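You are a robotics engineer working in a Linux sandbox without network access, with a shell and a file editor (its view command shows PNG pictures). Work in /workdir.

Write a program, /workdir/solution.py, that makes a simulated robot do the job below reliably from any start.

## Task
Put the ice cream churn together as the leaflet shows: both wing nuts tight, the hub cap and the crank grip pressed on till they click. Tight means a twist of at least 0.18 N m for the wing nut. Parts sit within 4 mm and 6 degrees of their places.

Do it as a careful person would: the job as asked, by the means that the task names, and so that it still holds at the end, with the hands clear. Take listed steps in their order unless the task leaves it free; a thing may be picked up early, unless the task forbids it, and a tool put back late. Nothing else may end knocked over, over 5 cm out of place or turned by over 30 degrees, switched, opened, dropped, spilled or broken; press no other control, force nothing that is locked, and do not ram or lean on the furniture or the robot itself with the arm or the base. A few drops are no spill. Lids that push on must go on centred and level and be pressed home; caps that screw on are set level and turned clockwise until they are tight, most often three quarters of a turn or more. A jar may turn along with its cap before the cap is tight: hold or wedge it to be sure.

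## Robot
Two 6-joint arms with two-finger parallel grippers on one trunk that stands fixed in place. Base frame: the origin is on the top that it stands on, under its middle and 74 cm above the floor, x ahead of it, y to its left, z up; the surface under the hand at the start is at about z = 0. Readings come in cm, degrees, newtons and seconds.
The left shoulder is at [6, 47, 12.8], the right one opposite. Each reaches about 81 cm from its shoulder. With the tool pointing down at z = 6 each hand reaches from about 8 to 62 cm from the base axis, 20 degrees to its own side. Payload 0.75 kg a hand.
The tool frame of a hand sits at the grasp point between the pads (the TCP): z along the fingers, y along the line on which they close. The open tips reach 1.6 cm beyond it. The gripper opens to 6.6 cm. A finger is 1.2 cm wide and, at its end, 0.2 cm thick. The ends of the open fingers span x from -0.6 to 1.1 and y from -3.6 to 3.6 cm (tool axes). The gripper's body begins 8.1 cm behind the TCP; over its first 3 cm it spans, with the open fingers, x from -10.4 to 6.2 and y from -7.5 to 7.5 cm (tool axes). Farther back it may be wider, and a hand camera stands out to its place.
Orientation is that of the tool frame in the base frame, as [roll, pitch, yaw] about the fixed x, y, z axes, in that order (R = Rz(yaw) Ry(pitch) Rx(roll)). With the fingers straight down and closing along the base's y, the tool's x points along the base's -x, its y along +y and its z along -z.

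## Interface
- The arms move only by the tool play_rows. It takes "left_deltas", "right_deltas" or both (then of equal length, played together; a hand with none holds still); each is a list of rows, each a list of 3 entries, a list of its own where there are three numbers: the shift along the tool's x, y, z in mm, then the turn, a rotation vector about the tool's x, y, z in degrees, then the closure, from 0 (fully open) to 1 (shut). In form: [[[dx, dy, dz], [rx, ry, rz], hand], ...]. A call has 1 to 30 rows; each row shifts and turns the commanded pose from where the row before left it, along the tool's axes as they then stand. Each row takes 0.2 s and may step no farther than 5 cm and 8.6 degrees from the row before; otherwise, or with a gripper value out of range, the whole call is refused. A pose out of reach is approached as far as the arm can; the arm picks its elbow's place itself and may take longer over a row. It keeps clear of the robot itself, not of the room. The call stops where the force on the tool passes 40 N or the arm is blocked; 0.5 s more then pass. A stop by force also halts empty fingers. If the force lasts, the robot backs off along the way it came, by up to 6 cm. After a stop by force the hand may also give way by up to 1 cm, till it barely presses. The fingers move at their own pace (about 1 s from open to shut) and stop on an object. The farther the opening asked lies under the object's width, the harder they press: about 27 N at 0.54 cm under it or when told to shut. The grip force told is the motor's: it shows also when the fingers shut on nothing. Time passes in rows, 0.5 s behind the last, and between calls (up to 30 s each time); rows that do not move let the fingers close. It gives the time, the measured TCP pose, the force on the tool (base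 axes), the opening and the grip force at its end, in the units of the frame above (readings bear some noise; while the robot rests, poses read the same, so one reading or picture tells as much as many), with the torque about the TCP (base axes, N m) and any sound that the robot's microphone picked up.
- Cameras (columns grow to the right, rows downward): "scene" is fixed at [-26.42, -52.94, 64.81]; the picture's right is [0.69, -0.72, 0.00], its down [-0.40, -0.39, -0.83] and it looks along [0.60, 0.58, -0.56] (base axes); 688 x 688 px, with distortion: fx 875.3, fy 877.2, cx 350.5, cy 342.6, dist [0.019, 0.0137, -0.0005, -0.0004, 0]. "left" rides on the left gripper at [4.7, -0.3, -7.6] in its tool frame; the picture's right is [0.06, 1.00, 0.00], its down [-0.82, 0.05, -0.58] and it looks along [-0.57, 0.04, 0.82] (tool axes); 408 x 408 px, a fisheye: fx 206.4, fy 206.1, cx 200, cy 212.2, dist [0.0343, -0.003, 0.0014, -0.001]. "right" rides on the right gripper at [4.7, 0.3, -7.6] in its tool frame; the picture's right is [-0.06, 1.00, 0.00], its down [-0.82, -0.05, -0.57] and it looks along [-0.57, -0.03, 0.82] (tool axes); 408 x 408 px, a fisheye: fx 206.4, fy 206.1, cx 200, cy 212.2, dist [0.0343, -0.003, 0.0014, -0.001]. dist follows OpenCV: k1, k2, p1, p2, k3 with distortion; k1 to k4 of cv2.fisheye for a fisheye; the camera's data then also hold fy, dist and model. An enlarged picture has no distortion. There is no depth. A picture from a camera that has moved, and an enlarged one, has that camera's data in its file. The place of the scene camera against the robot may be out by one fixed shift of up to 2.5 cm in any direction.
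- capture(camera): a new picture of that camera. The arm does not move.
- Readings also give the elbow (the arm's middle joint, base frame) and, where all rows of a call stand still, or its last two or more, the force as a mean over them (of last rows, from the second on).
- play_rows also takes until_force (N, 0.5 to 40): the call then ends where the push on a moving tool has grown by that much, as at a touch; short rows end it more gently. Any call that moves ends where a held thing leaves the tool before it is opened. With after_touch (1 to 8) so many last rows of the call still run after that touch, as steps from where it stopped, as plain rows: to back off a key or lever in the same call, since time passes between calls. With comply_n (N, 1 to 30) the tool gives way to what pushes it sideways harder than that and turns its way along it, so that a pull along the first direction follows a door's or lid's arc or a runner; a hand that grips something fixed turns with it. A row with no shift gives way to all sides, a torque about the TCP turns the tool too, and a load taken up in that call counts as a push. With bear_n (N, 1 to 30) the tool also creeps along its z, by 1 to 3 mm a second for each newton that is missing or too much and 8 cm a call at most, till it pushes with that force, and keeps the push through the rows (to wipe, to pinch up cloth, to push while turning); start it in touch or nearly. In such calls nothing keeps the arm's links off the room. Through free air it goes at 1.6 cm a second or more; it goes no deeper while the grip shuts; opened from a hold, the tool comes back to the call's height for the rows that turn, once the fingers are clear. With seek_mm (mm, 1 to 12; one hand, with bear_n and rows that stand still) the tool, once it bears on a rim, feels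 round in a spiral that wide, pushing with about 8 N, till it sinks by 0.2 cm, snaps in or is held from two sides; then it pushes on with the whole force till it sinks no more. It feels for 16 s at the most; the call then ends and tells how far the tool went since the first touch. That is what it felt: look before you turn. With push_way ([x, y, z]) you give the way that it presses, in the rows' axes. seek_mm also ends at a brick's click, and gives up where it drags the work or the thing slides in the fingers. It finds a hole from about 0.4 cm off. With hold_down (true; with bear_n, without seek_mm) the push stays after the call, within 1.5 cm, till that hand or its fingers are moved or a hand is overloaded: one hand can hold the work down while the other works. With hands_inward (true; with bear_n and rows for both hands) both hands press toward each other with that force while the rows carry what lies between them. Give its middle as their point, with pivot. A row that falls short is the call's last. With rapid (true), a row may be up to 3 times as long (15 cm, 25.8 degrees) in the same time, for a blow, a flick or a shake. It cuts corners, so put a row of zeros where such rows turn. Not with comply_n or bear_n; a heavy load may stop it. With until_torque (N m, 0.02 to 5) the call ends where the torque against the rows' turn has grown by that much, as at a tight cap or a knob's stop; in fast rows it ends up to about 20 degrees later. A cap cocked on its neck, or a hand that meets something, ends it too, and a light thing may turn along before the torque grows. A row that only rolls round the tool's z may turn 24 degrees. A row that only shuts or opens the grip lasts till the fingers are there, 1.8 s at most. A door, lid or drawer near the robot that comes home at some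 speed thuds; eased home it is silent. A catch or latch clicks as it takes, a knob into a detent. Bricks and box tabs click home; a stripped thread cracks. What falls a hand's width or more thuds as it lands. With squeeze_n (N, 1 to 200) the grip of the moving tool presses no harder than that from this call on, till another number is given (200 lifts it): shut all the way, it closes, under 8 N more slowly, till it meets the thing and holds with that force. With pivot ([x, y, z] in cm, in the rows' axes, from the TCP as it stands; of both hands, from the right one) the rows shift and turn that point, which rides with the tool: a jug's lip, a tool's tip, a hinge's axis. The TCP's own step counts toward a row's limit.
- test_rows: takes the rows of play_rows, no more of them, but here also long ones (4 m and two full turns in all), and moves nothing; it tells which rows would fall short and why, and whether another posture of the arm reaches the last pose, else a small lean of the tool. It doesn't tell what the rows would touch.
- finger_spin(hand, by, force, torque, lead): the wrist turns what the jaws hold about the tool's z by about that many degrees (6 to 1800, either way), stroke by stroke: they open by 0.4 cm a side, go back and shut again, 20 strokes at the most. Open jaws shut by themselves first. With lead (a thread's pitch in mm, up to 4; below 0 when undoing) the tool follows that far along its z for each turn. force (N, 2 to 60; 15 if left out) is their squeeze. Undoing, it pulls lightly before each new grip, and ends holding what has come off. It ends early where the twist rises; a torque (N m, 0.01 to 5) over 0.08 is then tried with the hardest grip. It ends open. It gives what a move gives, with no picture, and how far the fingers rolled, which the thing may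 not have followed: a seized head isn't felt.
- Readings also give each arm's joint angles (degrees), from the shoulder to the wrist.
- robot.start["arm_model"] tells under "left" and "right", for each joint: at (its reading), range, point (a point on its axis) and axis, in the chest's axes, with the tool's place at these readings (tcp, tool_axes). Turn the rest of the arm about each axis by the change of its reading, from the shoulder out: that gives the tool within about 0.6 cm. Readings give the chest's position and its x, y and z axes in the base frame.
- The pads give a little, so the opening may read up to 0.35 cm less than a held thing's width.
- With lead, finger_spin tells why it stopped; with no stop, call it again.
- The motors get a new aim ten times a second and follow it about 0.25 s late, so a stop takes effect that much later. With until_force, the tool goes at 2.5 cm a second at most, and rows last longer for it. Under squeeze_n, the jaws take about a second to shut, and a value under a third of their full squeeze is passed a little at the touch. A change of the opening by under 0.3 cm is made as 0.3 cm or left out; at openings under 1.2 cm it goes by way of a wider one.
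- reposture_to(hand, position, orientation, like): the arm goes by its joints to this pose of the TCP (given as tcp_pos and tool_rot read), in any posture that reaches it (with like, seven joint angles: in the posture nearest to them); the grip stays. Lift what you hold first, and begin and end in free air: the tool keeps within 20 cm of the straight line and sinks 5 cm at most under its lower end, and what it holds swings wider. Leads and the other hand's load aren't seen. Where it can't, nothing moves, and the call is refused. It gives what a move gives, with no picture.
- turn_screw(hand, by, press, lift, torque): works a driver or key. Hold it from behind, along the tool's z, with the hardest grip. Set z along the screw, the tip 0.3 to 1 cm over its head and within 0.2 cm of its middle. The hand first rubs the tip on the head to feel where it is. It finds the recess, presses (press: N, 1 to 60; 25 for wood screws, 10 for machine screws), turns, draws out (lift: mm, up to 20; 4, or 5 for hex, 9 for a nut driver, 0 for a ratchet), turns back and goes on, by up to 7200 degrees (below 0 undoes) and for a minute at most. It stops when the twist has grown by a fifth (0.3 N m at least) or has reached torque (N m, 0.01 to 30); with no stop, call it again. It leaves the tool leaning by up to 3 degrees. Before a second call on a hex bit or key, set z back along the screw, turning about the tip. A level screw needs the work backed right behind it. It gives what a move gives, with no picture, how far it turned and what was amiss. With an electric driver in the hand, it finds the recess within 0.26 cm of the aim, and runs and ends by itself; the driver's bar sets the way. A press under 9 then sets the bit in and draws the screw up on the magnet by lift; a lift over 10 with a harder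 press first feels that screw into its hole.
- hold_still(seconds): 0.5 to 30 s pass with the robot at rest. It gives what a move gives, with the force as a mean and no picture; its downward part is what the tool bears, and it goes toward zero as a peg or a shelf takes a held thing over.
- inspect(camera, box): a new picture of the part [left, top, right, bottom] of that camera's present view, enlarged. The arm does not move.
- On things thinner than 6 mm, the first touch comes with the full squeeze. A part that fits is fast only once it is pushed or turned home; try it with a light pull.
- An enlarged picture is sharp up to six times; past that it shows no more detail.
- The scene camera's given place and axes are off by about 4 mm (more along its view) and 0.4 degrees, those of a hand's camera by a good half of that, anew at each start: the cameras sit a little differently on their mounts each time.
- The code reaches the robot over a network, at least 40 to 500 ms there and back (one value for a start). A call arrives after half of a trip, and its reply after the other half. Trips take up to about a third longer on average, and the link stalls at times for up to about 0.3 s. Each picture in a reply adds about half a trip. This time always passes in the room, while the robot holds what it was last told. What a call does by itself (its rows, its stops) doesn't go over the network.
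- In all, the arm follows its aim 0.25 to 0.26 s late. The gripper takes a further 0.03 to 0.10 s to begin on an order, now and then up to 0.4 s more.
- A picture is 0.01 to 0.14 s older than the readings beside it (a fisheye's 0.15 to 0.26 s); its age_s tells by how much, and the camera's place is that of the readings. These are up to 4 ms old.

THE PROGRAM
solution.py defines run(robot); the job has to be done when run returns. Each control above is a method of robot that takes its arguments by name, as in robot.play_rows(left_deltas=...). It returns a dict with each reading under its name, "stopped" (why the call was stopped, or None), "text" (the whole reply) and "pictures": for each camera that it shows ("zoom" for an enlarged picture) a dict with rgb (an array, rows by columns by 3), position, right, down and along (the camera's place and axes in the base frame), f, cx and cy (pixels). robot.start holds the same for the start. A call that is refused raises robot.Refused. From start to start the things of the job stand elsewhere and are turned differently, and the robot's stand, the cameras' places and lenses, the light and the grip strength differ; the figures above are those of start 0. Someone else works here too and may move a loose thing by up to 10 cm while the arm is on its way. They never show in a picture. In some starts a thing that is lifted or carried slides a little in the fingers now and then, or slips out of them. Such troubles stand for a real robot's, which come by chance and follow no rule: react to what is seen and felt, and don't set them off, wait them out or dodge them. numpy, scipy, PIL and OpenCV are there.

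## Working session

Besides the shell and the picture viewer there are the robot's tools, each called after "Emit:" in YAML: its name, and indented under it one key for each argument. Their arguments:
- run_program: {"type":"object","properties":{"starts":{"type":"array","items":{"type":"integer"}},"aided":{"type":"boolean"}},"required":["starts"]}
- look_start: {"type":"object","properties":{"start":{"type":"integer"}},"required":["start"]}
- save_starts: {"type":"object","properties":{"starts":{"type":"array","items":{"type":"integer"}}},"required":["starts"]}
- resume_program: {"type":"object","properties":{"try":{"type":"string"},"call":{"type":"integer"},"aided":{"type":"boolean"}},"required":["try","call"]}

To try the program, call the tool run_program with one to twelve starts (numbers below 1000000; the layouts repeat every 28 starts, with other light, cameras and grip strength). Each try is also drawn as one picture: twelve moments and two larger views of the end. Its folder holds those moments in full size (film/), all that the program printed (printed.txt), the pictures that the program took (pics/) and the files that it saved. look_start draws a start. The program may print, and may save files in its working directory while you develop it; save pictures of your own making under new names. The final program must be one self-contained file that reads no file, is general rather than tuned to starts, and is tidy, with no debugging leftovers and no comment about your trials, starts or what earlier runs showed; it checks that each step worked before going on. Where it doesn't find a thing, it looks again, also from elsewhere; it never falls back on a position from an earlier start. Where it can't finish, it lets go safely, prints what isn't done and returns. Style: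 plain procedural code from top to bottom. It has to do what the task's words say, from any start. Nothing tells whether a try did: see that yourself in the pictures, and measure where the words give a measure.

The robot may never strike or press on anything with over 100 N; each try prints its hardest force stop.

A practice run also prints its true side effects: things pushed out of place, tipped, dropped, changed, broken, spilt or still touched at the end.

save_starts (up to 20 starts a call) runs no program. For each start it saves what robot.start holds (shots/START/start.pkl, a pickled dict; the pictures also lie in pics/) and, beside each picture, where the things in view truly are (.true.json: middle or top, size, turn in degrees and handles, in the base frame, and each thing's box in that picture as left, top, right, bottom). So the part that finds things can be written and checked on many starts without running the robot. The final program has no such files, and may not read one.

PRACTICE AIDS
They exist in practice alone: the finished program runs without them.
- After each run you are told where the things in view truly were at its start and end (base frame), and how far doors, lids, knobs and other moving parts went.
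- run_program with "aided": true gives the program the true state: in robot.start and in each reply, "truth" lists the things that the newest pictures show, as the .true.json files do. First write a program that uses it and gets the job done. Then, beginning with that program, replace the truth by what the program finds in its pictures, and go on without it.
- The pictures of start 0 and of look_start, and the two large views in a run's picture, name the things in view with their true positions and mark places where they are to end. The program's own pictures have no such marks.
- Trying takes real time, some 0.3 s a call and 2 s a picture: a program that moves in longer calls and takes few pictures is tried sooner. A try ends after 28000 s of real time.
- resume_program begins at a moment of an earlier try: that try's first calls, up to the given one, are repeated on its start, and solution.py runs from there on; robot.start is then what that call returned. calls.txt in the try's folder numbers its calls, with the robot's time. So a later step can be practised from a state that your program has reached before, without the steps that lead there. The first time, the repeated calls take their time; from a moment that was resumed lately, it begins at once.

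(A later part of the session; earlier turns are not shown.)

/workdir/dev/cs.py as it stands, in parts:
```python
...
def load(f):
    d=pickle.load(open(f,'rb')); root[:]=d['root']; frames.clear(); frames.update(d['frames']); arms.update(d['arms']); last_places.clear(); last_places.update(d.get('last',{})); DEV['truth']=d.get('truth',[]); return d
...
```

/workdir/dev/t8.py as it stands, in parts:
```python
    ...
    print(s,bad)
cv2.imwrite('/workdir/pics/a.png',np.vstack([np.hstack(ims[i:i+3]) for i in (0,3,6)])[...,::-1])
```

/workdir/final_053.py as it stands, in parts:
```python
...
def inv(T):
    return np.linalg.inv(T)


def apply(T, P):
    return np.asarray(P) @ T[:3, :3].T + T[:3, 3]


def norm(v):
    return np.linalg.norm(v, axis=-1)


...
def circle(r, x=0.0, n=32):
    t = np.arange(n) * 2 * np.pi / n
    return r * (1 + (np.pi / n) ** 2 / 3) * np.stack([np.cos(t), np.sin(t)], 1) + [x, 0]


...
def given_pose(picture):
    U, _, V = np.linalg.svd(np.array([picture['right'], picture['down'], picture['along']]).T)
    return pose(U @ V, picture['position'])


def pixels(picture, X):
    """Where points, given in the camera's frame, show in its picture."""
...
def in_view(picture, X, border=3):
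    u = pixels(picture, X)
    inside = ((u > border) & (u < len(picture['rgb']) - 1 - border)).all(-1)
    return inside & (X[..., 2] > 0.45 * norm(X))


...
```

Emit:
run_program:
  starts: [143,144,145,146,147,148,149,150,151,152]

```text
start 143: the program ran to its end; ended at 7253 s after 3977 calls; force stops 0; side effects: none; picture: runs/053_start143/film.png
truly, at the start (base frame, cm): churn tub middle [29.8, 0.8, 8.8], turned -81.0 degrees; freezer can middle [17.0, 34.8, 5.8], turned -71.0 degrees; dasher middle [46.2, 37.1, 9.0], turned 122.0 degrees; can lid middle [12.1, 0.9, 1.2], turned 59.0 degrees; churn bridge middle [10.2, -17.4, 0.6], turned -118.0 degrees; brass bush middle [13.2, 22.2, 1.1], turned 5.0 degrees; churn crank middle [24.3, -42.8, 1.4], turned 45.0 degrees; wing nut middle [27.9, -23.9, 0.8], turned -52.0 degrees; wing nut middle [10.6, -34.2, 0.8], turned -123.0 degrees; hub cap middle [34.2, -20.1, 0.9], turned -47.0 degrees; crank grip middle [22.6, -16.6, 1.2], turned -27.0 degrees; dasher block middle [36.8, 24.5, 1.2], turned -90.0 degrees; pump collar middle [32.8, -54.0, 1.7], turned -90.0 degrees; square pump jar middle [34.8, -63.0, 5.3], turned -84.0 degrees; dosing cup middle [23.3, -61.0, 2.6], turned -90.0 degrees
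truly, at the end (base frame, cm): churn tub middle [29.8, 0.9, 8.8], turned -81.0 degrees; freezer can middle [29.9, 0.8, 7.6], turned -85.0 degrees; dasher middle [30.0, 0.8, 11.2], turned 100.0 degrees; can lid middle [30.0, 0.8, 14.0], turned 140.0 degrees; churn bridge middle [29.9, 0.8, 16.2], turned -81.0 degrees; brass bush middle [29.9, 0.8, 16.8], turned 15.0 degrees; churn crank middle [24.3, -42.8, 1.4], turned 45.0 degrees; wing nut middle [28.5, 9.0, 17.8], turned 134.0 degrees; wing nut middle [10.6, -34.2, 0.8], turned -123.0 degrees; hub cap middle [34.2, -20.1, 0.9], turned -47.0 degrees; crank grip middle [22.6, -16.6, 1.2], turned -27.0 degrees; dosing cup middle [23.3, -61.0, 2.6], turned -90.0 degrees; pump stand middle [27.3, -80.0, 1.5], turned -90.0 degrees; square pump jar middle [34.8, -63.0, 5.3], turned -84.0 degrees; pump collar middle [32.8, -54.0, 1.7], turned -90.0 degrees; pump barrel middle [34.8, -94.0, 6.1], turned -90.0 degrees
Setback with the second nut: the second nut is nowhere to be seen.
Setback with the second nut: the second nut is nowhere to be seen.
Setback with the second nut: the second nut is nowhere to be seen.
Setback with the second nut: the second nut is nowhere to be seen.
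Setback with the second nut: the second nut is nowhere to be seen.
Setback with the second nut: the second nut is nowhere to be seen.
Setback with the second nut: the second nut is nowhere to be seen.
Setback with the second nut: the second nut is nowhere to be seen.
Setback with the second nut: the second nut is nowhere to be seen.
Setback with the second nut: the second nut is nowhere to be seen.
Setback with the second nut: the second nut is nowhere to be seen.
Setback with the second nut: the second nut is nowhere to be seen.
Setback with the second nut: the second nut is nowhere to be seen.
Setback with the second nut: the second nut is nowhere to be seen.
Setback with the second nut: the second nut is nowhere to be seen.
Not done: second nut, crank, cap, grip.

start 144: the program ran to its end; ended at 1453 s after 983 calls; force stops 0; side effects: none; picture: runs/053_start144/film.png
truly, at the start (base frame, cm): churn tub middle [29.3, 5.2, 8.8], turned -98.0 degrees; freezer can middle [48.0, 43.6, 5.8], turned 25.0 degrees; dasher middle [47.7, 14.9, 9.0], turned -156.0 degrees; can lid middle [29.8, 25.1, 1.2], turned -176.0 degrees; churn bridge middle [42.7, -20.4, 0.6], turned -112.0 degrees; brass bush middle [21.3, 29.8, 1.1], turned 39.0 degrees; churn crank middle [16.2, -2.1, 1.4], turned -9.0 degrees; wing nut middle [48.2, -1.0, 0.8], turned -59.0 degrees; wing nut middle [16.5, 3.2, 0.8], turned 9.0 degrees; hub cap middle [21.2, -28.4, 0.9], turned -144.0 degrees; crank grip middle [30.9, -22.3, 1.2], turned -7.0 degrees; dasher block middle [41.8, 29.5, 1.2], turned -90.0 degrees; ice cream churn leaflet middle [62.7, 5.0, 13.3], turned -90.0 degrees; pump collar middle [37.8, -49.0, 1.7], turned -90.0 degrees
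truly, at the end (base frame, cm): churn tub middle [29.4, 5.2, 8.8], turned -97.0 degrees; freezer can middle [29.4, 5.1, 7.6], turned -32.0 degrees; can lid middle [29.4, 5.2, 14.0], turned 165.0 degrees; churn bridge middle [29.5, 5.2, 16.2], turned -97.0 degrees; brass bush middle [29.4, 5.2, 16.8], turned 23.0 degrees; churn crank middle [29.7, 7.5, 19.1], turned 85.0 degrees; wing nut middle [28.4, -2.9, 17.8], turned -52.0 degrees; wing nut middle [30.3, 13.4, 17.8], turned 143.0 degrees; hub cap middle [29.5, 5.2, 20.1], turned 135.0 degrees; crank grip middle [29.9, 10.2, 20.5], turned -84.0 degrees; pump stand middle [32.3, -75.0, 1.5], turned -90.0 degrees; dosing cup middle [28.3, -56.0, 2.6], turned -90.0 degrees; square pump jar middle [39.8, -58.0, 5.3], turned -84.0 degrees; pump barrel middle [39.8, -89.0, 6.1], turned -90.0 degrees; pump collar middle [37.8, -49.0, 1.7], turned -90.0 degrees
Setback with the second nut: the second nut is not as it was.
The churn is together.

start 145: the program ran to its end; ended at 1565 s after 1062 calls; force stops 0; side effects: none; picture: runs/053_start145/film.png
truly, at the start (base frame, cm): churn tub middle [32.9, -18.9, 8.8], turned 100.0 degrees; freezer can middle [17.4, 30.2, 5.8], turned 62.0 degrees; dasher middle [36.8, 1.6, 9.0], turned 96.0 degrees; can lid middle [32.0, 16.0, 1.2], turned 169.0 degrees; churn bridge middle [49.1, -36.1, 0.6], turned 100.0 degrees; brass bush middle [48.2, -1.8, 1.1], turned 161.0 degrees; churn crank middle [17.6, -6.3, 1.4], turned 81.0 degrees; wing nut middle [25.6, -38.9, 0.8], turned -115.0 degrees; wing nut middle [19.6, -31.3, 0.8], turned 75.0 degrees; hub cap middle [40.1, -34.9, 0.9], turned 56.0 degrees; crank grip middle [42.6, -3.3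, 1.2], turned 90.0 degrees; pump collar middle [37.8, -59.0, 1.7], turned -90.0 degrees; dasher block middle [41.8, 19.5, 1.2], turned -90.0 degrees; square pump jar middle [39.8, -68.0, 5.3], turned -84.0 degrees; dosing cup middle [28.3, -66.0, 2.6], turned -90.0 degrees; ice cream churn leaflet middle [63.6, -9.0, 13.3], turned -90.0 degrees
truly, at the end (base frame, cm): churn tub middle [32.9, -19.0, 8.8], turned 101.0 degrees; freezer can middle [33.0, -19.1, 7.6], turned 35.0 degrees; dasher middle [33.0, -19.1, 11.2], turned 101.0 degrees; can lid middle [33.0, -19.1, 14.0], turned 148.0 degrees; churn bridge middle [32.9, -19.0, 16.2], turned 101.0 degrees; brass bush middle [33.0, -19.0, 16.8], turned -173.0 degrees; churn crank middle [32.6, -16.6, 19.1], turned 101.0 degrees; wing nut middle [34.5, -27.0, 17.8], turned 116.0 degrees; wing nut middle [31.3, -10.9, 17.8], turned 64.0 degrees; hub cap middle [33.0, -19.0, 20.1], turned 116.0 degrees; crank grip middle [32.1, -13.9, 20.5], turned -70.0 degrees; dosing cup middle [28.3, -66.0, 2.6], turned -90.0 degrees; pump stand middle [32.3, -85.0, 1.5], turned -90.0 degrees; square pump jar middle [39.8, -68.0, 5.3], turned -84.0 degrees; pump collar middle [37.8, -59.0, 1.7], turned -90.0 degrees; pump barrel middle [39.8, -99.0, 6.1], turned -90.0 degrees
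Setback with the bush: no grasp leads the bush to its place.
Setback with the first nut: stopped in row 3 (right hand): the held thing left the tool; the commanded pose is now the measured one.
Setback with the first nut: stopped in row 1 (right hand): the held thing left the tool; the commanded pose is now the measured one.
Setback with the second nut: the hand does not get to the second nut.
The churn is together.

start 146: the program ran to its end; ended at 1657 s after 1057 calls; force stops 0; side effects: none; picture: runs/053_start146/film.png
truly, at the start (base frame, cm): churn tub middle [22.2, 3.7, 8.8], turned 174.0 degrees; freezer can middle [20.4, 36.8, 5.8], turned -116.0 degrees; dasher middle [29.6, 22.8, 9.0], turned 17.0 degrees; can lid middle [39.3, 8.1, 1.2], turned -177.0 degrees; churn bridge middle [43.7, -20.3, 0.6], turned -109.0 degrees; brass bush middle [41.9, 16.4, 1.1], turned -156.0 degrees; churn crank middle [29.3, -14.7, 1.4], turned 147.0 degrees; wing nut middle [21.7, 22.7, 0.8], turned 168.0 degrees; wing nut middle [19.6, -14.7, 0.8], turned 146.0 degrees; hub cap middle [20.2, -7.8, 0.9], turned 14.0 degrees; crank grip middle [44.0, -0.9, 1.2], turned -51.0 degrees; ice cream churn leaflet middle [61.0, 2.6, 13.3], turned -87.0 degrees; dasher block middle [41.8, 29.5, 1.2], turned -90.0 degrees; pump collar middle [37.8, -49.0, 1.7], turned -90.0 degrees
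truly, at the end (base frame, cm): churn tub middle [22.3, 3.6, 8.8], turned 174.0 degrees; freezer can middle [22.3, 3.6, 7.6], turned -155.0 degrees; can lid middle [22.3, 3.6, 13.9], turned -172.0 degrees; churn bridge middle [22.3, 3.6, 16.2], turned 173.0 degrees; brass bush middle [22.2, 3.6, 16.8], turned -144.0 degrees; churn crank middle [19.9, 3.9, 19.1], turned 172.0 degrees; wing nut middle [30.4, 2.7, 17.8], turned 41.0 degrees; wing nut middle [14.1, 4.5, 17.8], turned 100.0 degrees; hub cap middle [22.2, 3.5, 20.1], turned -46.0 degrees; crank grip middle [17.2, 4.2, 20.5], turned 141.0 degrees; pump stand middle [32.3, -75.0, 1.5], turned -90.0 degrees; dosing cup middle [28.3, -56.0, 2.6], turned -90.0 degrees; square pump jar middle [39.8, -58.0, 5.3], turned -84.0 degrees; pump barrel middle [39.8, -89.0, 6.1], turned -90.0 degrees; pump collar middle [37.8, -49.0, 1.7], turned -90.0 degrees
Setback with the first nut: stopped in row 9 (right hand): the held thing left the tool; the commanded pose is now the measured one.
Setback with the crank: stopped in row 6 (right hand): the held thing left the tool; the commanded pose is now the measured one.
The churn is together.

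start 147: the program ran to its end; ended at 5878 s after 2016 calls; force stops 0; side effects: none; picture: runs/053_start147/film.png
truly, at the start (base frame, cm): churn tub middle [14.2, 15.9, 8.8], turned -65.0 degrees; freezer can middle [19.5, 61.6, 5.8], turned -10.0 degrees; dasher middle [30.5, 32.0, 9.0], turned -43.0 degrees; can lid middle [29.6, 53.3, 1.2], turned 38.0 degrees; churn bridge middle [41.8, -3.1, 0.6], turned 115.0 degrees; brass bush middle [33.2, 62.8, 1.1], turned 179.0 degrees; churn crank middle [40.0, 34.1, 1.4], turned 52.0 degrees; wing nut middle [48.3, 19.3, 0.8], turned -159.0 degrees; wing nut middle [26.8, 41.7, 0.8], turned -93.0 degrees; hub cap middle [22.7, -14.9, 0.9], turned -157.0 degrees; crank grip middle [40.5, 16.0, 1.2], turned -51.0 degrees; dasher block middle [41.8, 49.5, 1.2], turned -90.0 degrees; square pump jar middle [39.8, -38.0, 5.3], turned -84.0 degrees; pump stand middle [32.3, -55.0, 1.5], turned -90.0 degrees; dosing cup middle [28.3, -36.0, 2.6], turned -90.0 degrees; pump barrel middle [39.8, -69.0, 6.1], turned -90.0 degrees
truly, at the end (base frame, cm): churn tub middle [14.2, 15.9, 8.8], turned -65.0 degrees; freezer can middle [26.8, 71.5, 3.0], turned -34.0 degrees; dasher middle [30.5, 32.0, 9.0], turned -43.0 degrees; can lid middle [29.6, 53.3, 1.2], turned 38.0 degrees; churn bridge middle [41.8, -3.1, 0.6], turned 115.0 degrees; brass bush middle [33.2, 62.8, 1.1], turned 179.0 degrees; churn crank middle [40.0, 34.1, 1.4], turned 52.0 degrees; wing nut middle [48.3, 19.3, 0.8], turned -159.0 degrees; wing nut middle [26.8, 41.7, 0.8], turned -93.0 degrees; hub cap middle [22.7, -14.9, 0.9], turned -157.0 degrees; crank grip middle [40.5, 16.0, 1.2], turned -51.0 degrees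; pump barrel middle [39.8, -69.0, 6.1], turned -90.0 degrees; pump stand middle [32.3, -55.0, 1.5], turned -90.0 degrees; pump plunger middle [39.8, -78.5, 6.0], turned -90.0 degrees; drying block middle [39.8, -76.0, 1.7], turned -90.0 degrees
Setback with the can: stopped in row 5 (left hand): the held thing left the tool; the commanded pose is now the measured one.
Setback with the can: the can is nowhere to be seen.
Setback with the can: the can is nowhere to be seen.
Setback with the can: the can is nowhere to be seen.
Setback with the can: the can is nowhere to be seen.
Setback with the can: the can is nowhere to be seen.
Setback with the can: the can is nowhere to be seen.
Setback with the can: the can is nowhere to be seen.
Setback with the can: the can is nowhere to be seen.
Setback with the can: the can is nowhere to be seen.
Setback with the can: the can is nowhere to be seen.
Setback with the can: the can is nowhere to be seen.
Setback with the can: the can is nowhere to be seen.
Setback with the can: the can is nowhere to be seen.
Setback with the can: the can is nowhere to be seen.
Not done: can, dasher, lid, bridge, bush, first nut, second nut, crank, cap, grip.

start 148: the program ran to its end; ended at 1909 s after 1048 calls; force stops 0; side effects: none; picture: runs/053_start148/film.png
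truly, at the start (base frame, cm): churn tub middle [26.7, -6.2, 8.8], turned -90.0 degrees; freezer can middle [17.7, 30.4, 5.8], turned 61.0 degrees; dasher middle [42.0, 2.8, 9.0], turned 97.0 degrees; can lid middle [12.2, 12.4, 1.2], turned 11.0 degrees; churn bridge middle [41.4, -25.2, 0.6], turned -72.0 degrees; brass bush middle [19.7, 21.4, 1.1], turned 158.0 degrees; churn crank middle [10.4, 3.3, 1.4], turned 158.0 degrees; wing nut middle [43.5, -8.4, 0.8], turned -105.0 degrees; wing nut middle [23.1, -24.9, 0.8], turned -28.0 degrees; hub cap middle [36.6, -6.0, 0.9], turned -133.0 degrees; crank grip middle [10.7, -8.6, 1.2], turned 1.0 degrees; dasher block middle [36.8, 19.5, 1.2], turned -90.0 degrees; ice cream churn leaflet middle [58.0, -7.9, 13.3], turned -91.0 degrees; pump collar middle [32.8, -59.0, 1.7], turned -90.0 degrees; square pump jar middle [34.8, -68.0, 5.3], turned -84.0 degrees; dosing cup middle [23.3, -66.0, 2.6], turned -90.0 degrees
truly, at the end (base frame, cm): churn tub middle [26.7, -6.2, 8.8], turned -90.0 degrees; freezer can middle [26.6, -6.3, 7.6], turned 65.0 degrees; dasher middle [26.7, -6.3, 11.2], turned 92.0 degrees; can lid middle [26.7, -6.3, 13.9], turned -18.0 degrees; churn bridge middle [26.7, -6.1, 16.2], turned -90.0 degrees; brass bush middle [26.7, -6.2, 16.8], turned -134.0 degrees; churn crank middle [26.7, -3.8, 19.1], turned 92.0 degrees; wing nut middle [26.7, -14.4, 17.8], turned -102.0 degrees; wing nut middle [26.7, 2.0, 17.8], turned -179.0 degrees; hub cap middle [26.7, -6.1, 20.2], turned 148.0 degrees; crank grip middle [26.6, -1.0, 20.5], turned -123.0 degrees; dosing cup middle [23.3, -66.0, 2.6], turned -90.0 degrees; pump stand middle [27.3, -85.0, 1.5], turned -90.0 degrees; square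 pump jar middle [34.8, -68.0, 5.3], turned -84.0 degrees; pump collar middle [32.8, -59.0, 1.7], turned -90.0 degrees
Setback with the first nut: the first nut is not as it was.
The churn is together.

start 149: the program ran to its end; ended at 1507 s after 945 calls; force stops 0; side effects: none; picture: runs/053_start149/film.png
truly, at the start (base frame, cm): churn tub middle [16.5, 2.6, 8.8], turned 97.0 degrees; freezer can middle [33.3, 6.9, 5.8], turned 8.0 degrees; dasher middle [29.1, 14.8, 9.0], turned 10.0 degrees; can lid middle [16.6, 25.6, 1.2], turned 65.0 degrees; churn bridge middle [43.7, -24.7, 0.6], turned 107.0 degrees; brass bush middle [14.4, 17.0, 1.1], turned -81.0 degrees; churn crank middle [14.2, -33.9, 1.4], turned 145.0 degrees; wing nut middle [28.0, 22.4, 0.8], turned -69.0 degrees; wing nut middle [26.2, -14.2, 0.8], turned 0.0 degrees; hub cap middle [6.6, -13.1, 0.9], turned 166.0 degrees; crank grip middle [34.2, -2.6, 1.2], turned -20.0 degrees; pump collar middle [32.8, -49.0, 1.7], turned -90.0 degrees; square pump jar middle [34.8, -58.0, 5.3], turned -84.0 degrees; ice cream churn leaflet middle [56.3, 9.3, 13.3], turned -90.0 degrees; dosing cup middle [23.3, -56.0, 2.6], turned -90.0 degrees; dasher block middle [36.8, 29.5, 1.2], turned -90.0 degrees
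truly, at the end (base frame, cm): churn tub middle [16.5, 2.7, 8.8], turned 97.0 degrees; freezer can middle [16.5, 2.8, 7.6], turned -24.0 degrees; can lid middle [16.5, 2.7, 14.0], turned 48.0 degrees; churn bridge middle [16.5, 2.7, 16.2], turned 97.0 degrees; brass bush middle [16.5, 2.7, 16.8], turned -70.0 degrees; churn crank middle [16.8, 0.3, 19.1], turned -83.0 degrees; wing nut middle [15.5, 10.8, 17.8], turned -67.0 degrees; wing nut middle [17.5, -5.5, 17.8], turned 101.0 degrees; hub cap middle [16.5, 2.6, 20.1], turned 164.0 degrees; crank grip middle [17.2, -2.4, 20.5], turned 60.0 degrees; pump stand middle [27.3, -75.0, 1.5], turned -90.0 degrees; dosing cup middle [23.3, -56.0, 2.6], turned -90.0 degrees; square pump jar middle [34.8, -58.0, 5.3], turned -84.0 degrees; pump barrel middle [34.8, -89.0, 6.1], turned -90.0 degrees; pump collar middle [32.8, -49.0, 1.7], turned -90.0 degrees; pump plunger middle [34.8, -98.5, 6.0], turned -90.0 degrees
The churn is together.

start 150: the program ran to its end; ended at 1719 s after 1195 calls; force stops 0; side effects: none; picture: runs/053_start150/film.png
truly, at the start (base frame, cm): churn tub middle [36.4, -8.7, 8.8], turned -155.0 degrees; freezer can middle [38.8, 33.5, 5.8], turned 156.0 degrees; dasher middle [31.4, 19.0, 9.0], turned -79.0 degrees; can lid middle [19.3, -4.9, 1.2], turned -82.0 degrees; churn bridge middle [46.3, -36.9, 0.6], turned 115.0 degrees; brass bush middle [20.9, 22.2, 1.1], turned 66.0 degrees; churn crank middle [15.1, -19.3, 1.4], turned 66.0 degrees; wing nut middle [21.2, 16.8, 0.8], turned 31.0 degrees; wing nut middle [22.7, -24.2, 0.8], turned -90.0 degrees; hub cap middle [25.6, -46.0, 0.9], turned 20.0 degrees; crank grip middle [46.8, -22.9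, 1.2], turned -142.0 degrees; dasher block middle [41.8, 19.5, 1.2], turned -90.0 degrees; ice cream churn leaflet middle [62.7, -5.0, 13.3], turned -90.0 degrees; pump collar middle [37.8, -59.0, 1.7], turned -90.0 degrees
truly, at the end (base frame, cm): churn tub middle [36.4, -8.7, 8.8], turned -155.0 degrees; freezer can middle [36.3, -8.7, 7.6], turned 77.0 degrees; can lid middle [36.4, -8.7, 13.9], turned -130.0 degrees; churn bridge middle [36.5, -8.7, 16.2], turned -155.0 degrees; brass bush middle [36.5, -8.6, 16.8], turned 135.0 degrees; churn crank middle [38.7, -7.7, 19.1], turned 23.0 degrees; wing nut middle [29.0, -12.2, 17.8], turned -49.0 degrees; wing nut middle [43.9, -5.3, 17.8], turned 162.0 degrees; hub cap middle [36.5, -8.6, 20.2], turned -42.0 degrees; crank grip middle [41.2, -6.7, 20.5], turned -122.0 degrees; dosing cup middle [28.3, -66.0, 2.6], turned -90.0 degrees; pump stand middle [32.3, -85.0, 1.5], turned -90.0 degrees; square pump jar middle [39.8, -68.0, 5.3], turned -84.0 degrees; pump collar middle [37.8, -59.0, 1.7], turned -90.0 degrees
Setback with the can: stopped in row 7 (left hand): the held thing left the tool; the commanded pose is now the measured one.
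Setback with the first nut: stopped in row 7 (left hand): the held thing left the tool; the commanded pose is now the measured one.
Setback with the cap: the cap has not clicked.
Setback with the cap: the cap has not clicked.
The churn is together.

start 151: the program ran to its end; ended at 1345 s after 937 calls; force stops 0; side effects: none; picture: runs/053_start151/film.png
truly, at the start (base frame, cm): churn tub middle [23.7, 21.4, 8.8], turned -18.0 degrees; freezer can middle [17.6, 59.7, 5.8], turned 4.0 degrees; dasher middle [40.0, 22.0, 9.0], turned -40.0 degrees; can lid middle [40.7, 33.8, 1.2], turned -116.0 degrees; churn bridge middle [17.5, -9.9, 0.6], turned -34.0 degrees; brass bush middle [17.7, 36.3, 1.1], turned 107.0 degrees; churn crank middle [46.7, -4.4, 1.4], turned -148.0 degrees; wing nut middle [37.4, -3.8, 0.8], turned -153.0 degrees; wing nut middle [45.5, 6.6, 0.8], turned 158.0 degrees; hub cap middle [33.3, -8.3, 0.9], turned 166.0 degrees; crank grip middle [11.1, 4.6, 1.2], turned -162.0 degrees; pump collar middle [37.8, -29.0, 1.7], turned -90.0 degrees; dosing cup middle [28.3, -36.0, 2.6], turned -90.0 degrees; square pump jar middle [39.8, -38.0, 5.3], turned -84.0 degrees; ice cream churn leaflet middle [62.7, 25.0, 13.3], turned -90.0 degrees; dasher block middle [41.8, 49.5, 1.2], turned -90.0 degrees
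truly, at the end (base frame, cm): churn tub middle [23.7, 21.4, 8.8], turned -18.0 degrees; freezer can middle [23.8, 21.4, 7.6], turned -103.0 degrees; can lid middle [23.9, 21.3, 14.0], turned -148.0 degrees; churn bridge middle [23.8, 21.4, 16.2], turned -18.0 degrees; brass bush middle [23.8, 21.4, 16.8], turned 79.0 degrees; churn crank middle [21.6, 22.1, 19.1], turned 163.0 degrees; wing nut middle [15.9, 23.9, 17.8], turned 52.0 degrees; wing nut middle [31.5, 18.9, 17.8], turned -31.0 degrees; hub cap middle [23.9, 21.3, 20.2], turned 176.0 degrees; crank grip middle [18.9, 22.8, 20.5], turned 116.0 degrees; pump barrel middle [39.8, -69.0, 6.1], turned -90.0 degrees; pump stand middle [32.3, -55.0, 1.5], turned -90.0 degrees; pump plunger middle [39.8, -78.5, 6.0], turned -90.0 degrees; drying block middle [39.8, -76.0, 1.7], turned -90.0 degrees
The churn is together.

start 152: the program ran to its end; ended at 1795 s after 1258 calls; force stops 1, the hardest at 59 N; side effects: none; picture: runs/053_start152/film.png
truly, at the start (base frame, cm): churn tub middle [18.1, -0.9, 8.8], turned -16.0 degrees; freezer can middle [44.1, 10.3, 5.8], turned -179.0 degrees; dasher middle [14.7, 28.7, 9.0], turned -5.0 degrees; can lid middle [31.4, 21.1, 1.2], turned -120.0 degrees; churn bridge middle [35.1, -25.4, 0.6], turned -106.0 degrees; brass bush middle [34.3, 12.6, 1.1], turned 160.0 degrees; churn crank middle [25.5, -25.8, 1.4], turned -52.0 degrees; wing nut middle [14.0, -25.0, 0.8], turned 114.0 degrees; wing nut middle [16.9, -39.9, 0.8], turned 20.0 degrees; hub cap middle [41.1, -9.8, 0.9], turned 173.0 degrees; crank grip middle [43.3, -4.8, 1.2], turned -147.0 degrees; dasher block middle [41.8, 24.5, 1.2], turned -90.0 degrees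; pump collar middle [37.8, -54.0, 1.7], turned -90.0 degrees; dosing cup middle [28.3, -61.0, 2.6], turned -90.0 degrees
truly, at the end (base frame, cm): churn tub middle [18.1, -0.8, 8.8], turned -17.0 degrees; freezer can middle [18.0, -0.8, 7.6], turned 137.0 degrees; dasher middle [18.0, -0.7, 11.2], turned -19.0 degrees; can lid middle [18.1, -0.8, 14.0], turned -143.0 degrees; churn bridge middle [18.1, -0.8, 16.2], turned -18.0 degrees; brass bush middle [18.1, -0.8, 16.8], turned 133.0 degrees; churn crank middle [20.4, -1.5, 19.1], turned -19.0 degrees; wing nut middle [25.9, -3.3, 17.8], turned 55.0 degrees; wing nut middle [10.2, 1.6, 17.8], turned -75.0 degrees; hub cap middle [18.1, -0.8, 20.2], turned 177.0 degrees; crank grip middle [22.9, -2.5, 20.5], turned 159.0 degrees; dosing cup middle [28.3, -61.0, 2.6], turned -90.0 degrees; pump stand middle [32.3, -80.0, 1.5], turned -90.0 degrees; square pump jar middle [39.8, -63.0, 5.3], turned -84.0 degrees; pump collar middle [37.8, -54.0, 1.7], turned -90.0 degrees; pump barrel middle [39.8, -94.0, 6.1], turned -90.0 degrees
Setback with the can: stopped in row 7 (left hand): the held thing left the tool; the commanded pose is now the measured one.
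Setback with the first nut: stopped in row 2 (right hand): the held thing left the tool; the commanded pose is now the measured one.
Setback with the second nut: stopped in row 1 (right hand): the force on the tool passed its limit at 59 N (the readings are from after the stop); the commanded pose is now the measured one.
Setback with the second nut: the second nut is not as it was.
Setback with the second nut: the second nut has slid in the fingers.
Setback with the second nut: stopped in row 9 (right hand): the held thing left the tool; the commanded pose is now the measured one.
Setback with the second nut: stopped in row 12 (right hand): the held thing left the tool; the commanded pose is now the measured one.
The churn is together.
```

```bash
cd /workdir && ls runs/053_start143 runs/053_start143/pics | head -60; ls runs/053_start143/pics | wc -l; head -70 runs/053_start143/calls.txt | cut -c1-200; df -h . | tail -1
```

```text
runs/053_start143:
calls.txt
film
film.png
pics
printed.txt
solution.py

runs/053_start143/pics:
000_left.json
000_left.png
000_right.json
000_right.png
000_scene.json
000_scene.png
001_zoom.json
001_zoom.png
006_scene.json
006_scene.png
010_left.json
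010_left.png
011_left.json
011_left.png
015_left.json
015_left.png
016_left.json
016_left.png
022_right.json
022_right.png
023_right.json
023_right.png
026_right.json
026_right.png
028_right.json
028_right.png
031_scene.json
031_scene.png
032_zoom.json
032_zoom.png
033_zoom.json
033_zoom.png
034_zoom.json
034_zoom.png
035_zoom.json
035_zoom.png
037_zoom.json
037_zoom.png
038_zoom.json
038_zoom.png
039_zoom.json
039_zoom.png
040_zoom.json
040_zoom.png
042_zoom.json
042_zoom.png
043_zoom.json
043_zoom.png
044_zoom.json
044_zoom.png
045_zoom.json
5262
1 1.7 s inspect
2 9.3 s play_rows
3 14.3 s play_rows
4 14.5 s capture
5 19.1 s play_rows
6 25.6 s play_rows
7 25.7 s capture
8 26.9 s capture
9 27.8 s play_rows
10 31.1 s play_rows
11 31.2 s capture
12 31.4 s capture
13 38.0 s play_rows
14 38.8 s play_rows
15 45.3 s play_rows
16 45.5 s capture
17 45.8 s capture
18 46.7 s play_rows
19 50.2 s play_rows
20 50.3 s capture
21 50.6 s capture
22 57.2 s play_rows
23 57.3 s capture
24 59.1 s inspect
25 60.5 s inspect
26 61.8 s inspect
27 63.6 s inspect
28 65.2 s inspect
29 66.8 s inspect
30 68.0 s inspect
31 69.5 s inspect
32 70.7 s inspect
33 71.8 s inspect
34 72.7 s inspect
35 73.3 s inspect
36 73.7 s inspect
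37 74.3 s inspect
38 75.0 s inspect
39 76.4 s play_rows
40 83.1 s play_rows
41 85.2 s play_rows
42 85.3 s capture
43 86.3 s inspect
44 87.2 s inspect
45 87.7 s inspect
46 88.9 s play_rows
47 91.4 s play_rows
48 91.5 s capture
49 92.5 s inspect
50 93.6 s inspect
51 94.4 s inspect
52 101.4 s play_rows
53 102.4 s play_rows
54 103.2 s play_rows
55 109.5 s play_rows
56 109.7 s capture
57 110.3 s inspect
58 110.8 s inspect
59 111.9 s play_rows
60 114.4 s play_rows
61 114.5 s capture
62 115.4 s inspect
63 122.6 s play_rows
64 124.0 s play_rows
65 124.9 s play_rows
66 130.6 s play_rows
67 130.7 s capture
68 131.7 s inspect
69 132.1 s inspect
70 132.6 s inspect
/dev/vda        252G   29G   53G  35% /
```

View /workdir/runs/053_start143/film.png

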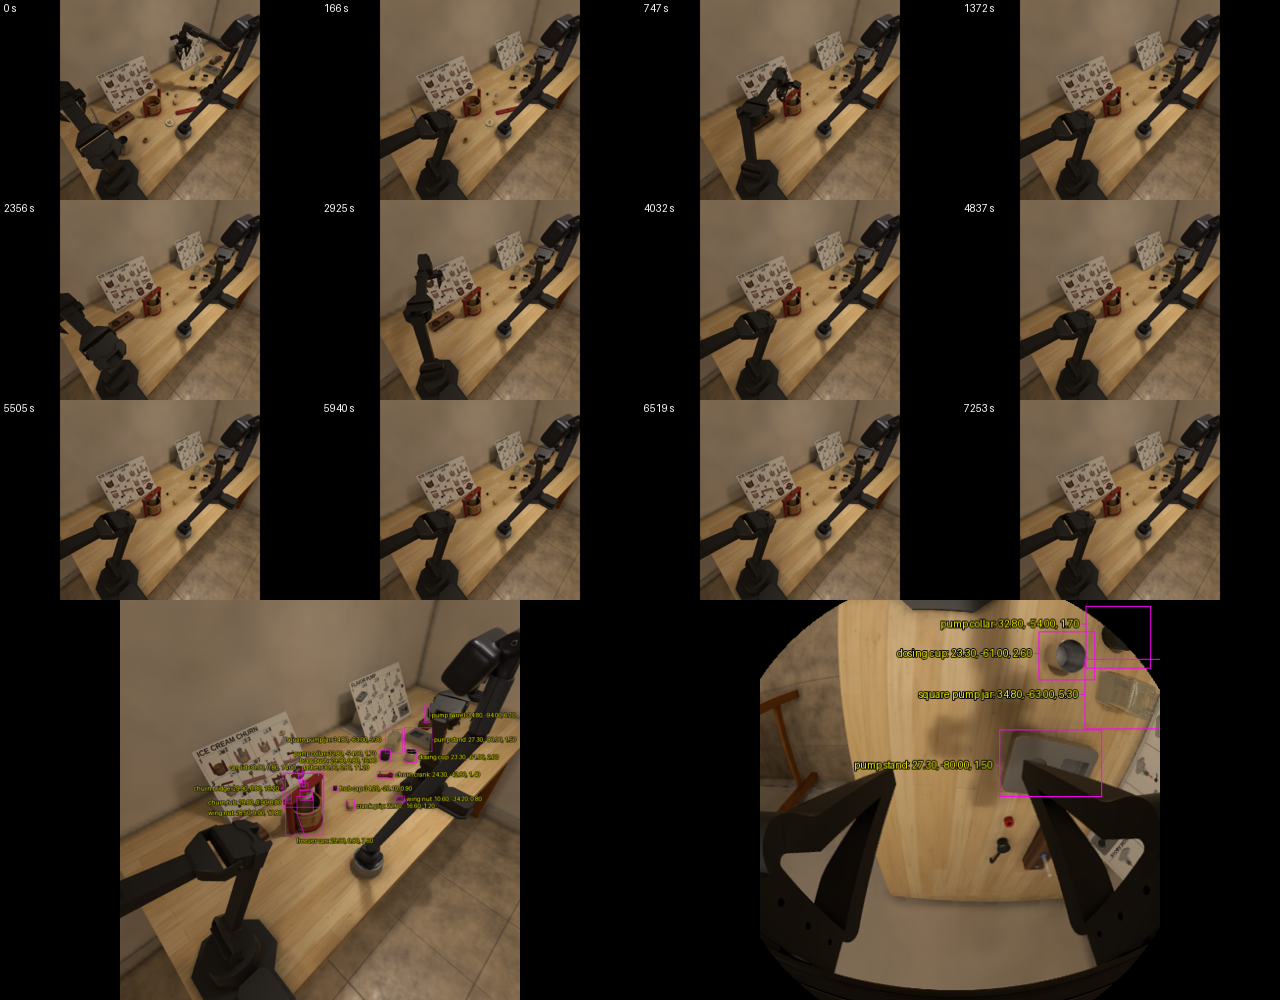

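View /workdir/runs/053_start147/film.png

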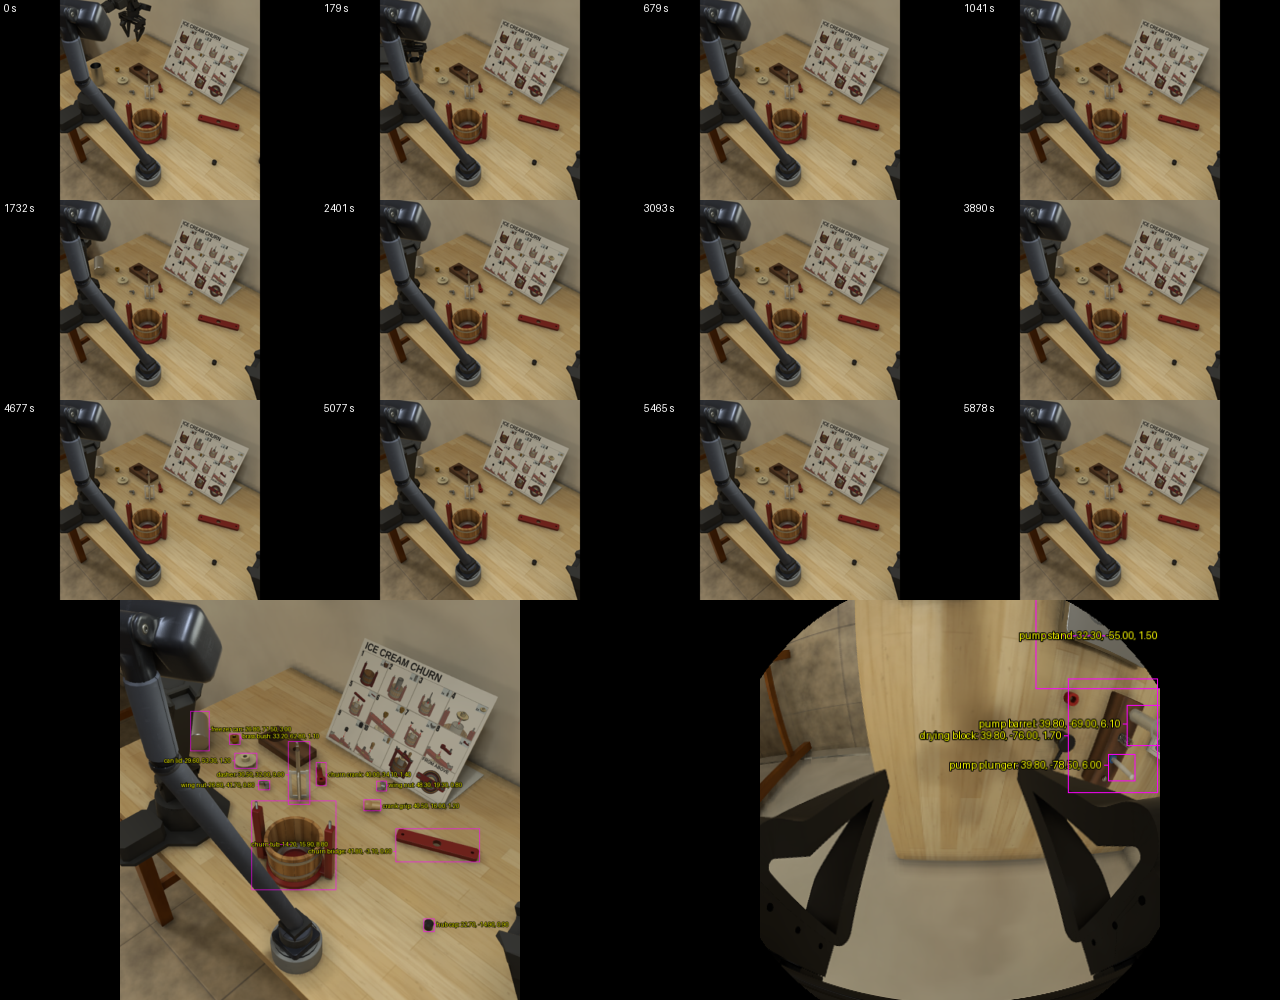

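```bash
cd /workdir && ls dev | head -100; cat dev/p1.py; cat > dev/seen.py <<'E'
import sys,json,glob,os,numpy as np,cv2
sys.path.insert(0,'/workdir')
import importlib.util
spec=importlib.util.spec_from_file_location('S','/workdir/final_053.py'); S=importlib.util.module_from_spec(spec); spec.loader.exec_module(S)
run=sys.argv[1]; P=np.array([float(v) for v in sys.argv[2].split(',')]); lo,hi=int(sys.argv[3]),int(sys.argv[4])
tiles=[]
for f in sorted(glob.glob(run+'/pics/*.json'),key=lambda f:int(os.path.basename(f).split('_')[0])):
    n=int(os.path.basename(f).split('_')[0])
    if not lo<=n<=hi: continue
    d=json.load(open(f)); im=cv2.imread(f[:-4]+'png'); d['rgb']=im
    X=S.apply(S.inv(S.given_pose(d)),P)
    if S.in_view(d,X):
        u=S.pixels(d,X); cv2.circle(im,tuple(int(v) for v in u),int(d['f']*3/S.norm(X)),(0,255,0),1)
        im=cv2.resize(im,(408,408)); cv2.putText(im,os.path.basename(f)[:-5],(5,20),0,0.6,(0,255,255),2); tiles.append(im)
print(len(tiles)); tiles=tiles[:12]
while len(tiles)%4: tiles.append(tiles[0]*0)
cv2.imwrite('/workdir/pics/a.png',np.vstack([np.hstack(tiles[i:i+4]) for i in range(0,len(tiles),4)]))
E
python dev/seen.py runs/053_start143 10.6,-34.2,0.8 20 200
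```

```text
cfg.json
common.py
cs.py
fr.py
gs.py
held.py
hooks.py
layouts.json
lib.py
m.py
p1.py
p2.py
p20.py
p21.py
p22.py
p23.py
p24.py
p25.py
p26.py
p27.py
p28.py
p29.py
p3.py
p30.py
p31.py
p4.py
sd.py
sum.py
sumd.py
t1.py
t10.py
t11.py
t12.py
t13.py
t14.py
t15.py
t2.py
t3.py
t4.py
t5.py
t6.py
t7.py
t8.py
t9.py
unused.py
x1.py
x2.py
x3.py
x4.py
x5.py
x6.py
x7.py
x8.py
xd.py
xe.py
xl.py
xn.py
xp.py
xr.py
xs.py
import re
def sub(f,a,b,n=1):
    p='/workdir/parts/'+f; s=open(p).read()
    assert s.count(a)==n,(f,a,s.count(a)); open(p,'w').write(s.replace(a,b))
def func(f,name,new):
    p='/workdir/parts/'+f; s=open(p).read()
    m=re.search(r'^def '+name+r'\(.*?(?=\n\n\n|\Z)',s,re.S|re.M); assert m,name
    open(p,'w').write(s[:m.start()]+new.strip('\n')+('\n' if m.end()==len(s) else '')+s[m.end():])
9
```

View /workdir/pics/a.png

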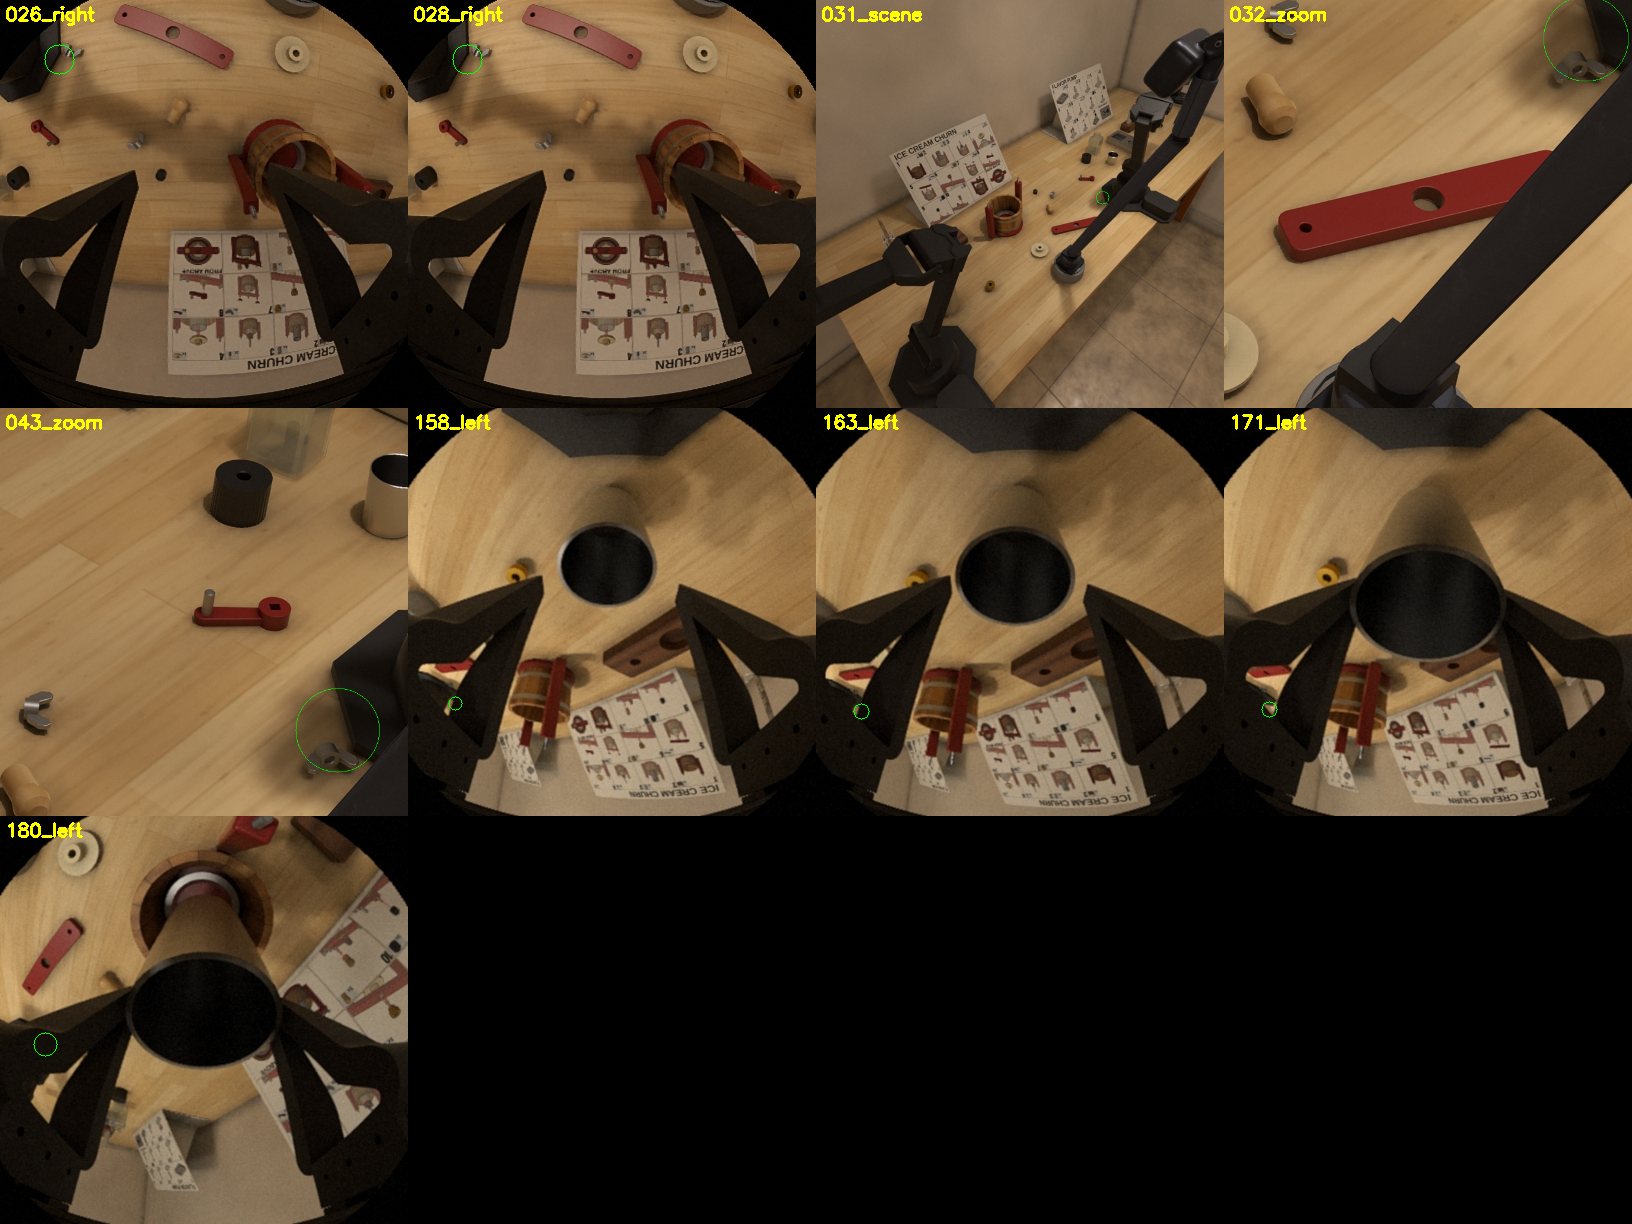

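```bash
cd /workdir && python - <<'E'
import json
L=json.load(open('dev/layouts.json'))
print(type(L), len(L))
k=list(L)[3] if isinstance(L,dict) else 3
print(k, L[k])
E
cat dev/lib.py | head -60; cat build.py; cat dev/xr.py; cat dev/cfg.json; ls shots | head -50
```

```text
<class 'dict'> 28
3 [{'name': 'churn tub', 'centre': [29.8, 0.8, 8.8], 'size': [18.2, 13.2, 17.6], 'yaw': -81.0, 'tilt': 0, 'foot_top_z': [0.0, 17.6], 'box': [305, 285, 371, 395]}, {'name': 'freezer can', 'centre': [17.0, 34.8, 5.8], 'size': [5.9, 5.9, 11.6], 'yaw': -71.0, 'tilt': 0, 'foot_top_z': [0.0, 11.6], 'box': [249, 482, 271, 535]}, {'name': 'dasher', 'centre': [46.3, 37.1, 9.0], 'size': [5.1, 5.1, 18.0], 'yaw': 122.0, 'tilt': 0, 'foot_top_z': [0.0, 18.0], 'box': [119, 373, 165, 435]}, {'name': 'can lid', 'centre': [12.1, 0.9, 1.2], 'size': [6.0, 6.0, 2.3], 'yaw': 59.0, 'tilt': 0, 'foot_top_z': [0.0, 2.3], 'box': [387, 400, 417, 427]}, {'name': 'churn bridge', 'centre': [10.2, -17.4, 0.6], 'size': [19.2, 3.4, 1.2], 'yaw': -118.0, 'tilt': 0, 'foot_top_z': [0.0, 1.2], 'box': [421, 347, 508, 385]}, {'name': 'brass bush', 'centre': [13.2, 22.2, 1.1], 'size': [2.7, 2.6, 2.1], 'yaw': 5.0, 'tilt': 0, 'foot_top_z': [0.0, 2.1], 'box': [313, 473, 329, 489]}, {'name': 'churn crank', 'centre': [24.3, -42.9, 1.4], 'size': [7.1, 2.4, 2.8], 'yaw': 44.0, 'tilt': 0, 'foot_top_z': [0.0, 2.8], 'box': [467, 265, 497, 277]}, {'name': 'wing nut', 'centre': [27.9, -23.9, 0.8], 'size': [3.6, 1.6, 2.0], 'yaw': -52.0, 'tilt': 90, 'foot_top_z': [0.0, 1.6], 'box': [417, 299, 425, 312]}, {'name': 'wing nut', 'centre': [10.5, -34.2, 0.8], 'size': [3.6, 1.6, 2.0], 'yaw': -123.0, 'tilt': 90, 'foot_top_z': [0.0, 1.6], 'box': [501, 315, 517, 326]}, {'name': 'hub cap', 'centre': [34.2, -20.1, 0.9], 'size': [1.9, 1.9, 1.7], 'yaw':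 -47.0, 'tilt': 0, 'foot_top_z': [0.0, 1.7], 'box': [385, 295, 394, 305]}, {'name': 'crank grip', 'centre': [22.6, -16.6, 1.2], 'size': [2.6, 2.6, 4.1], 'yaw': -27.0, 'tilt': 85, 'foot_top_z': [-0.2, 2.7], 'box': [410, 324, 426, 343]}, {'name': 'pump collar', 'centre': [32.8, -54.0, 1.7], 'size': [4.5, 4.5, 3.4], 'yaw': -90.0, 'tilt': 0, 'foot_top_z': [0.0, 3.5], 'box': [471, 220, 491, 241]}, {'name': 'square pump jar', 'centre': [34.8, -63.0, 5.3], 'size': [5.6, 5.6, 10.5], 'yaw': -84.0, 'tilt': 0, 'foot_top_z': [0.0, 10.5], 'box': [480, 179, 514, 224]}, {'name': 'ice cream churn leaflet', 'centre': [56.7, 2.1, 13.3], 'size': [42.0, 19.3, 26.5], 'yaw': -89.0, 'tilt': 0, 'foot_top_z': [0.0, 26.5], 'box': [126, 155, 346, 379]}, {'name': 'dasher block', 'centre': [36.8, 24.5, 1.2], 'size': [17.0, 8.0, 2.4], 'yaw': -90.0, 'tilt': 0, 'foot_top_z': [0.0, 2.4], 'box': [184, 372, 256, 453]}, {'name': 'dosing cup', 'centre': [23.3, -61.0, 2.6], 'size': [4.7, 4.6, 5.2], 'yaw': -90.0, 'tilt': 0, 'foot_top_z': [0.0, 5.2], 'box': [518, 218, 541, 245]}]
import glob
exec(''.join(open(f).read() for f in sorted(glob.glob('/workdir/parts/*.py')))+open('/workdir/dev/hooks.py').read())
sys.path.insert(0,'/workdir'); import mont
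def load_start(s):
    st=pickle.load(open(f'/workdir/shots/{s}/start.pkl','rb')); th=[]
    for c in ('scene','left','right'):
        for t in json.load(open(f'/workdir/shots/{s}/pics/000_{c}.true.json'))['things']:
            if not any(t['centre']==u['centre'] for u in th): th.append(t)
    return st,th
import sys,glob,json,re
src=''.join(open(f).read() for f in sorted(glob.glob('/workdir/parts/*.py')))
mode=sys.argv[1] if len(sys.argv)>1 else 'final'
if mode!='final':
    cfg={}
    for a in sys.argv[2:]:
        k,v=a.split('=',1)
        try: cfg[k]=json.loads(v)
        except Exception: cfg[k]=v
    json.dump(cfg,open('/workdir/dev/cfg.json','w'))
    src+=open('/workdir/dev/hooks.py').read()+open('/workdir/dev/common.py').read()+open(f'/workdir/dev/{mode}.py').read()
else:
    src=''.join(l for l in src.splitlines(True) if not re.match(r'\s*(say|against_truth|checkpoint|debug_picture)\(',l) and not l.rstrip().endswith('# dev'))
    assert not re.search(r'\b(say|against_truth|checkpoint|debug_picture)\(',src)
open('/workdir/solution.py','w').write(src)
compile(src,'solution.py','exec'); print('built',mode,src.count('\n'),'lines')
_survey=survey
def survey(robot):
    _survey(robot); say('missing',missing()); against_truth(THINGS); checkpoint('survey')
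def main(robot):
    if not CFG.get('resume'): return real_run(robot)
    for name in PARTS[PARTS.index(CFG['part']):]:
        if not do_step(robot,name): break
    stand_clear(robot)
{"all": [["can", "way"], ["dasher", "way"], ["lid", "way"], ["bridge", "way"], ["bush", "way"], ["first nut", "way"], ["crank", "way"], ["cap", "way"], ["grip", "way"]], "noscrew": 1}0
1
10
11
12
120
13
14
15
16
17
18
19
2
20
21
22
23
24
25
26
27
3
4
5
6
7
8
9
```

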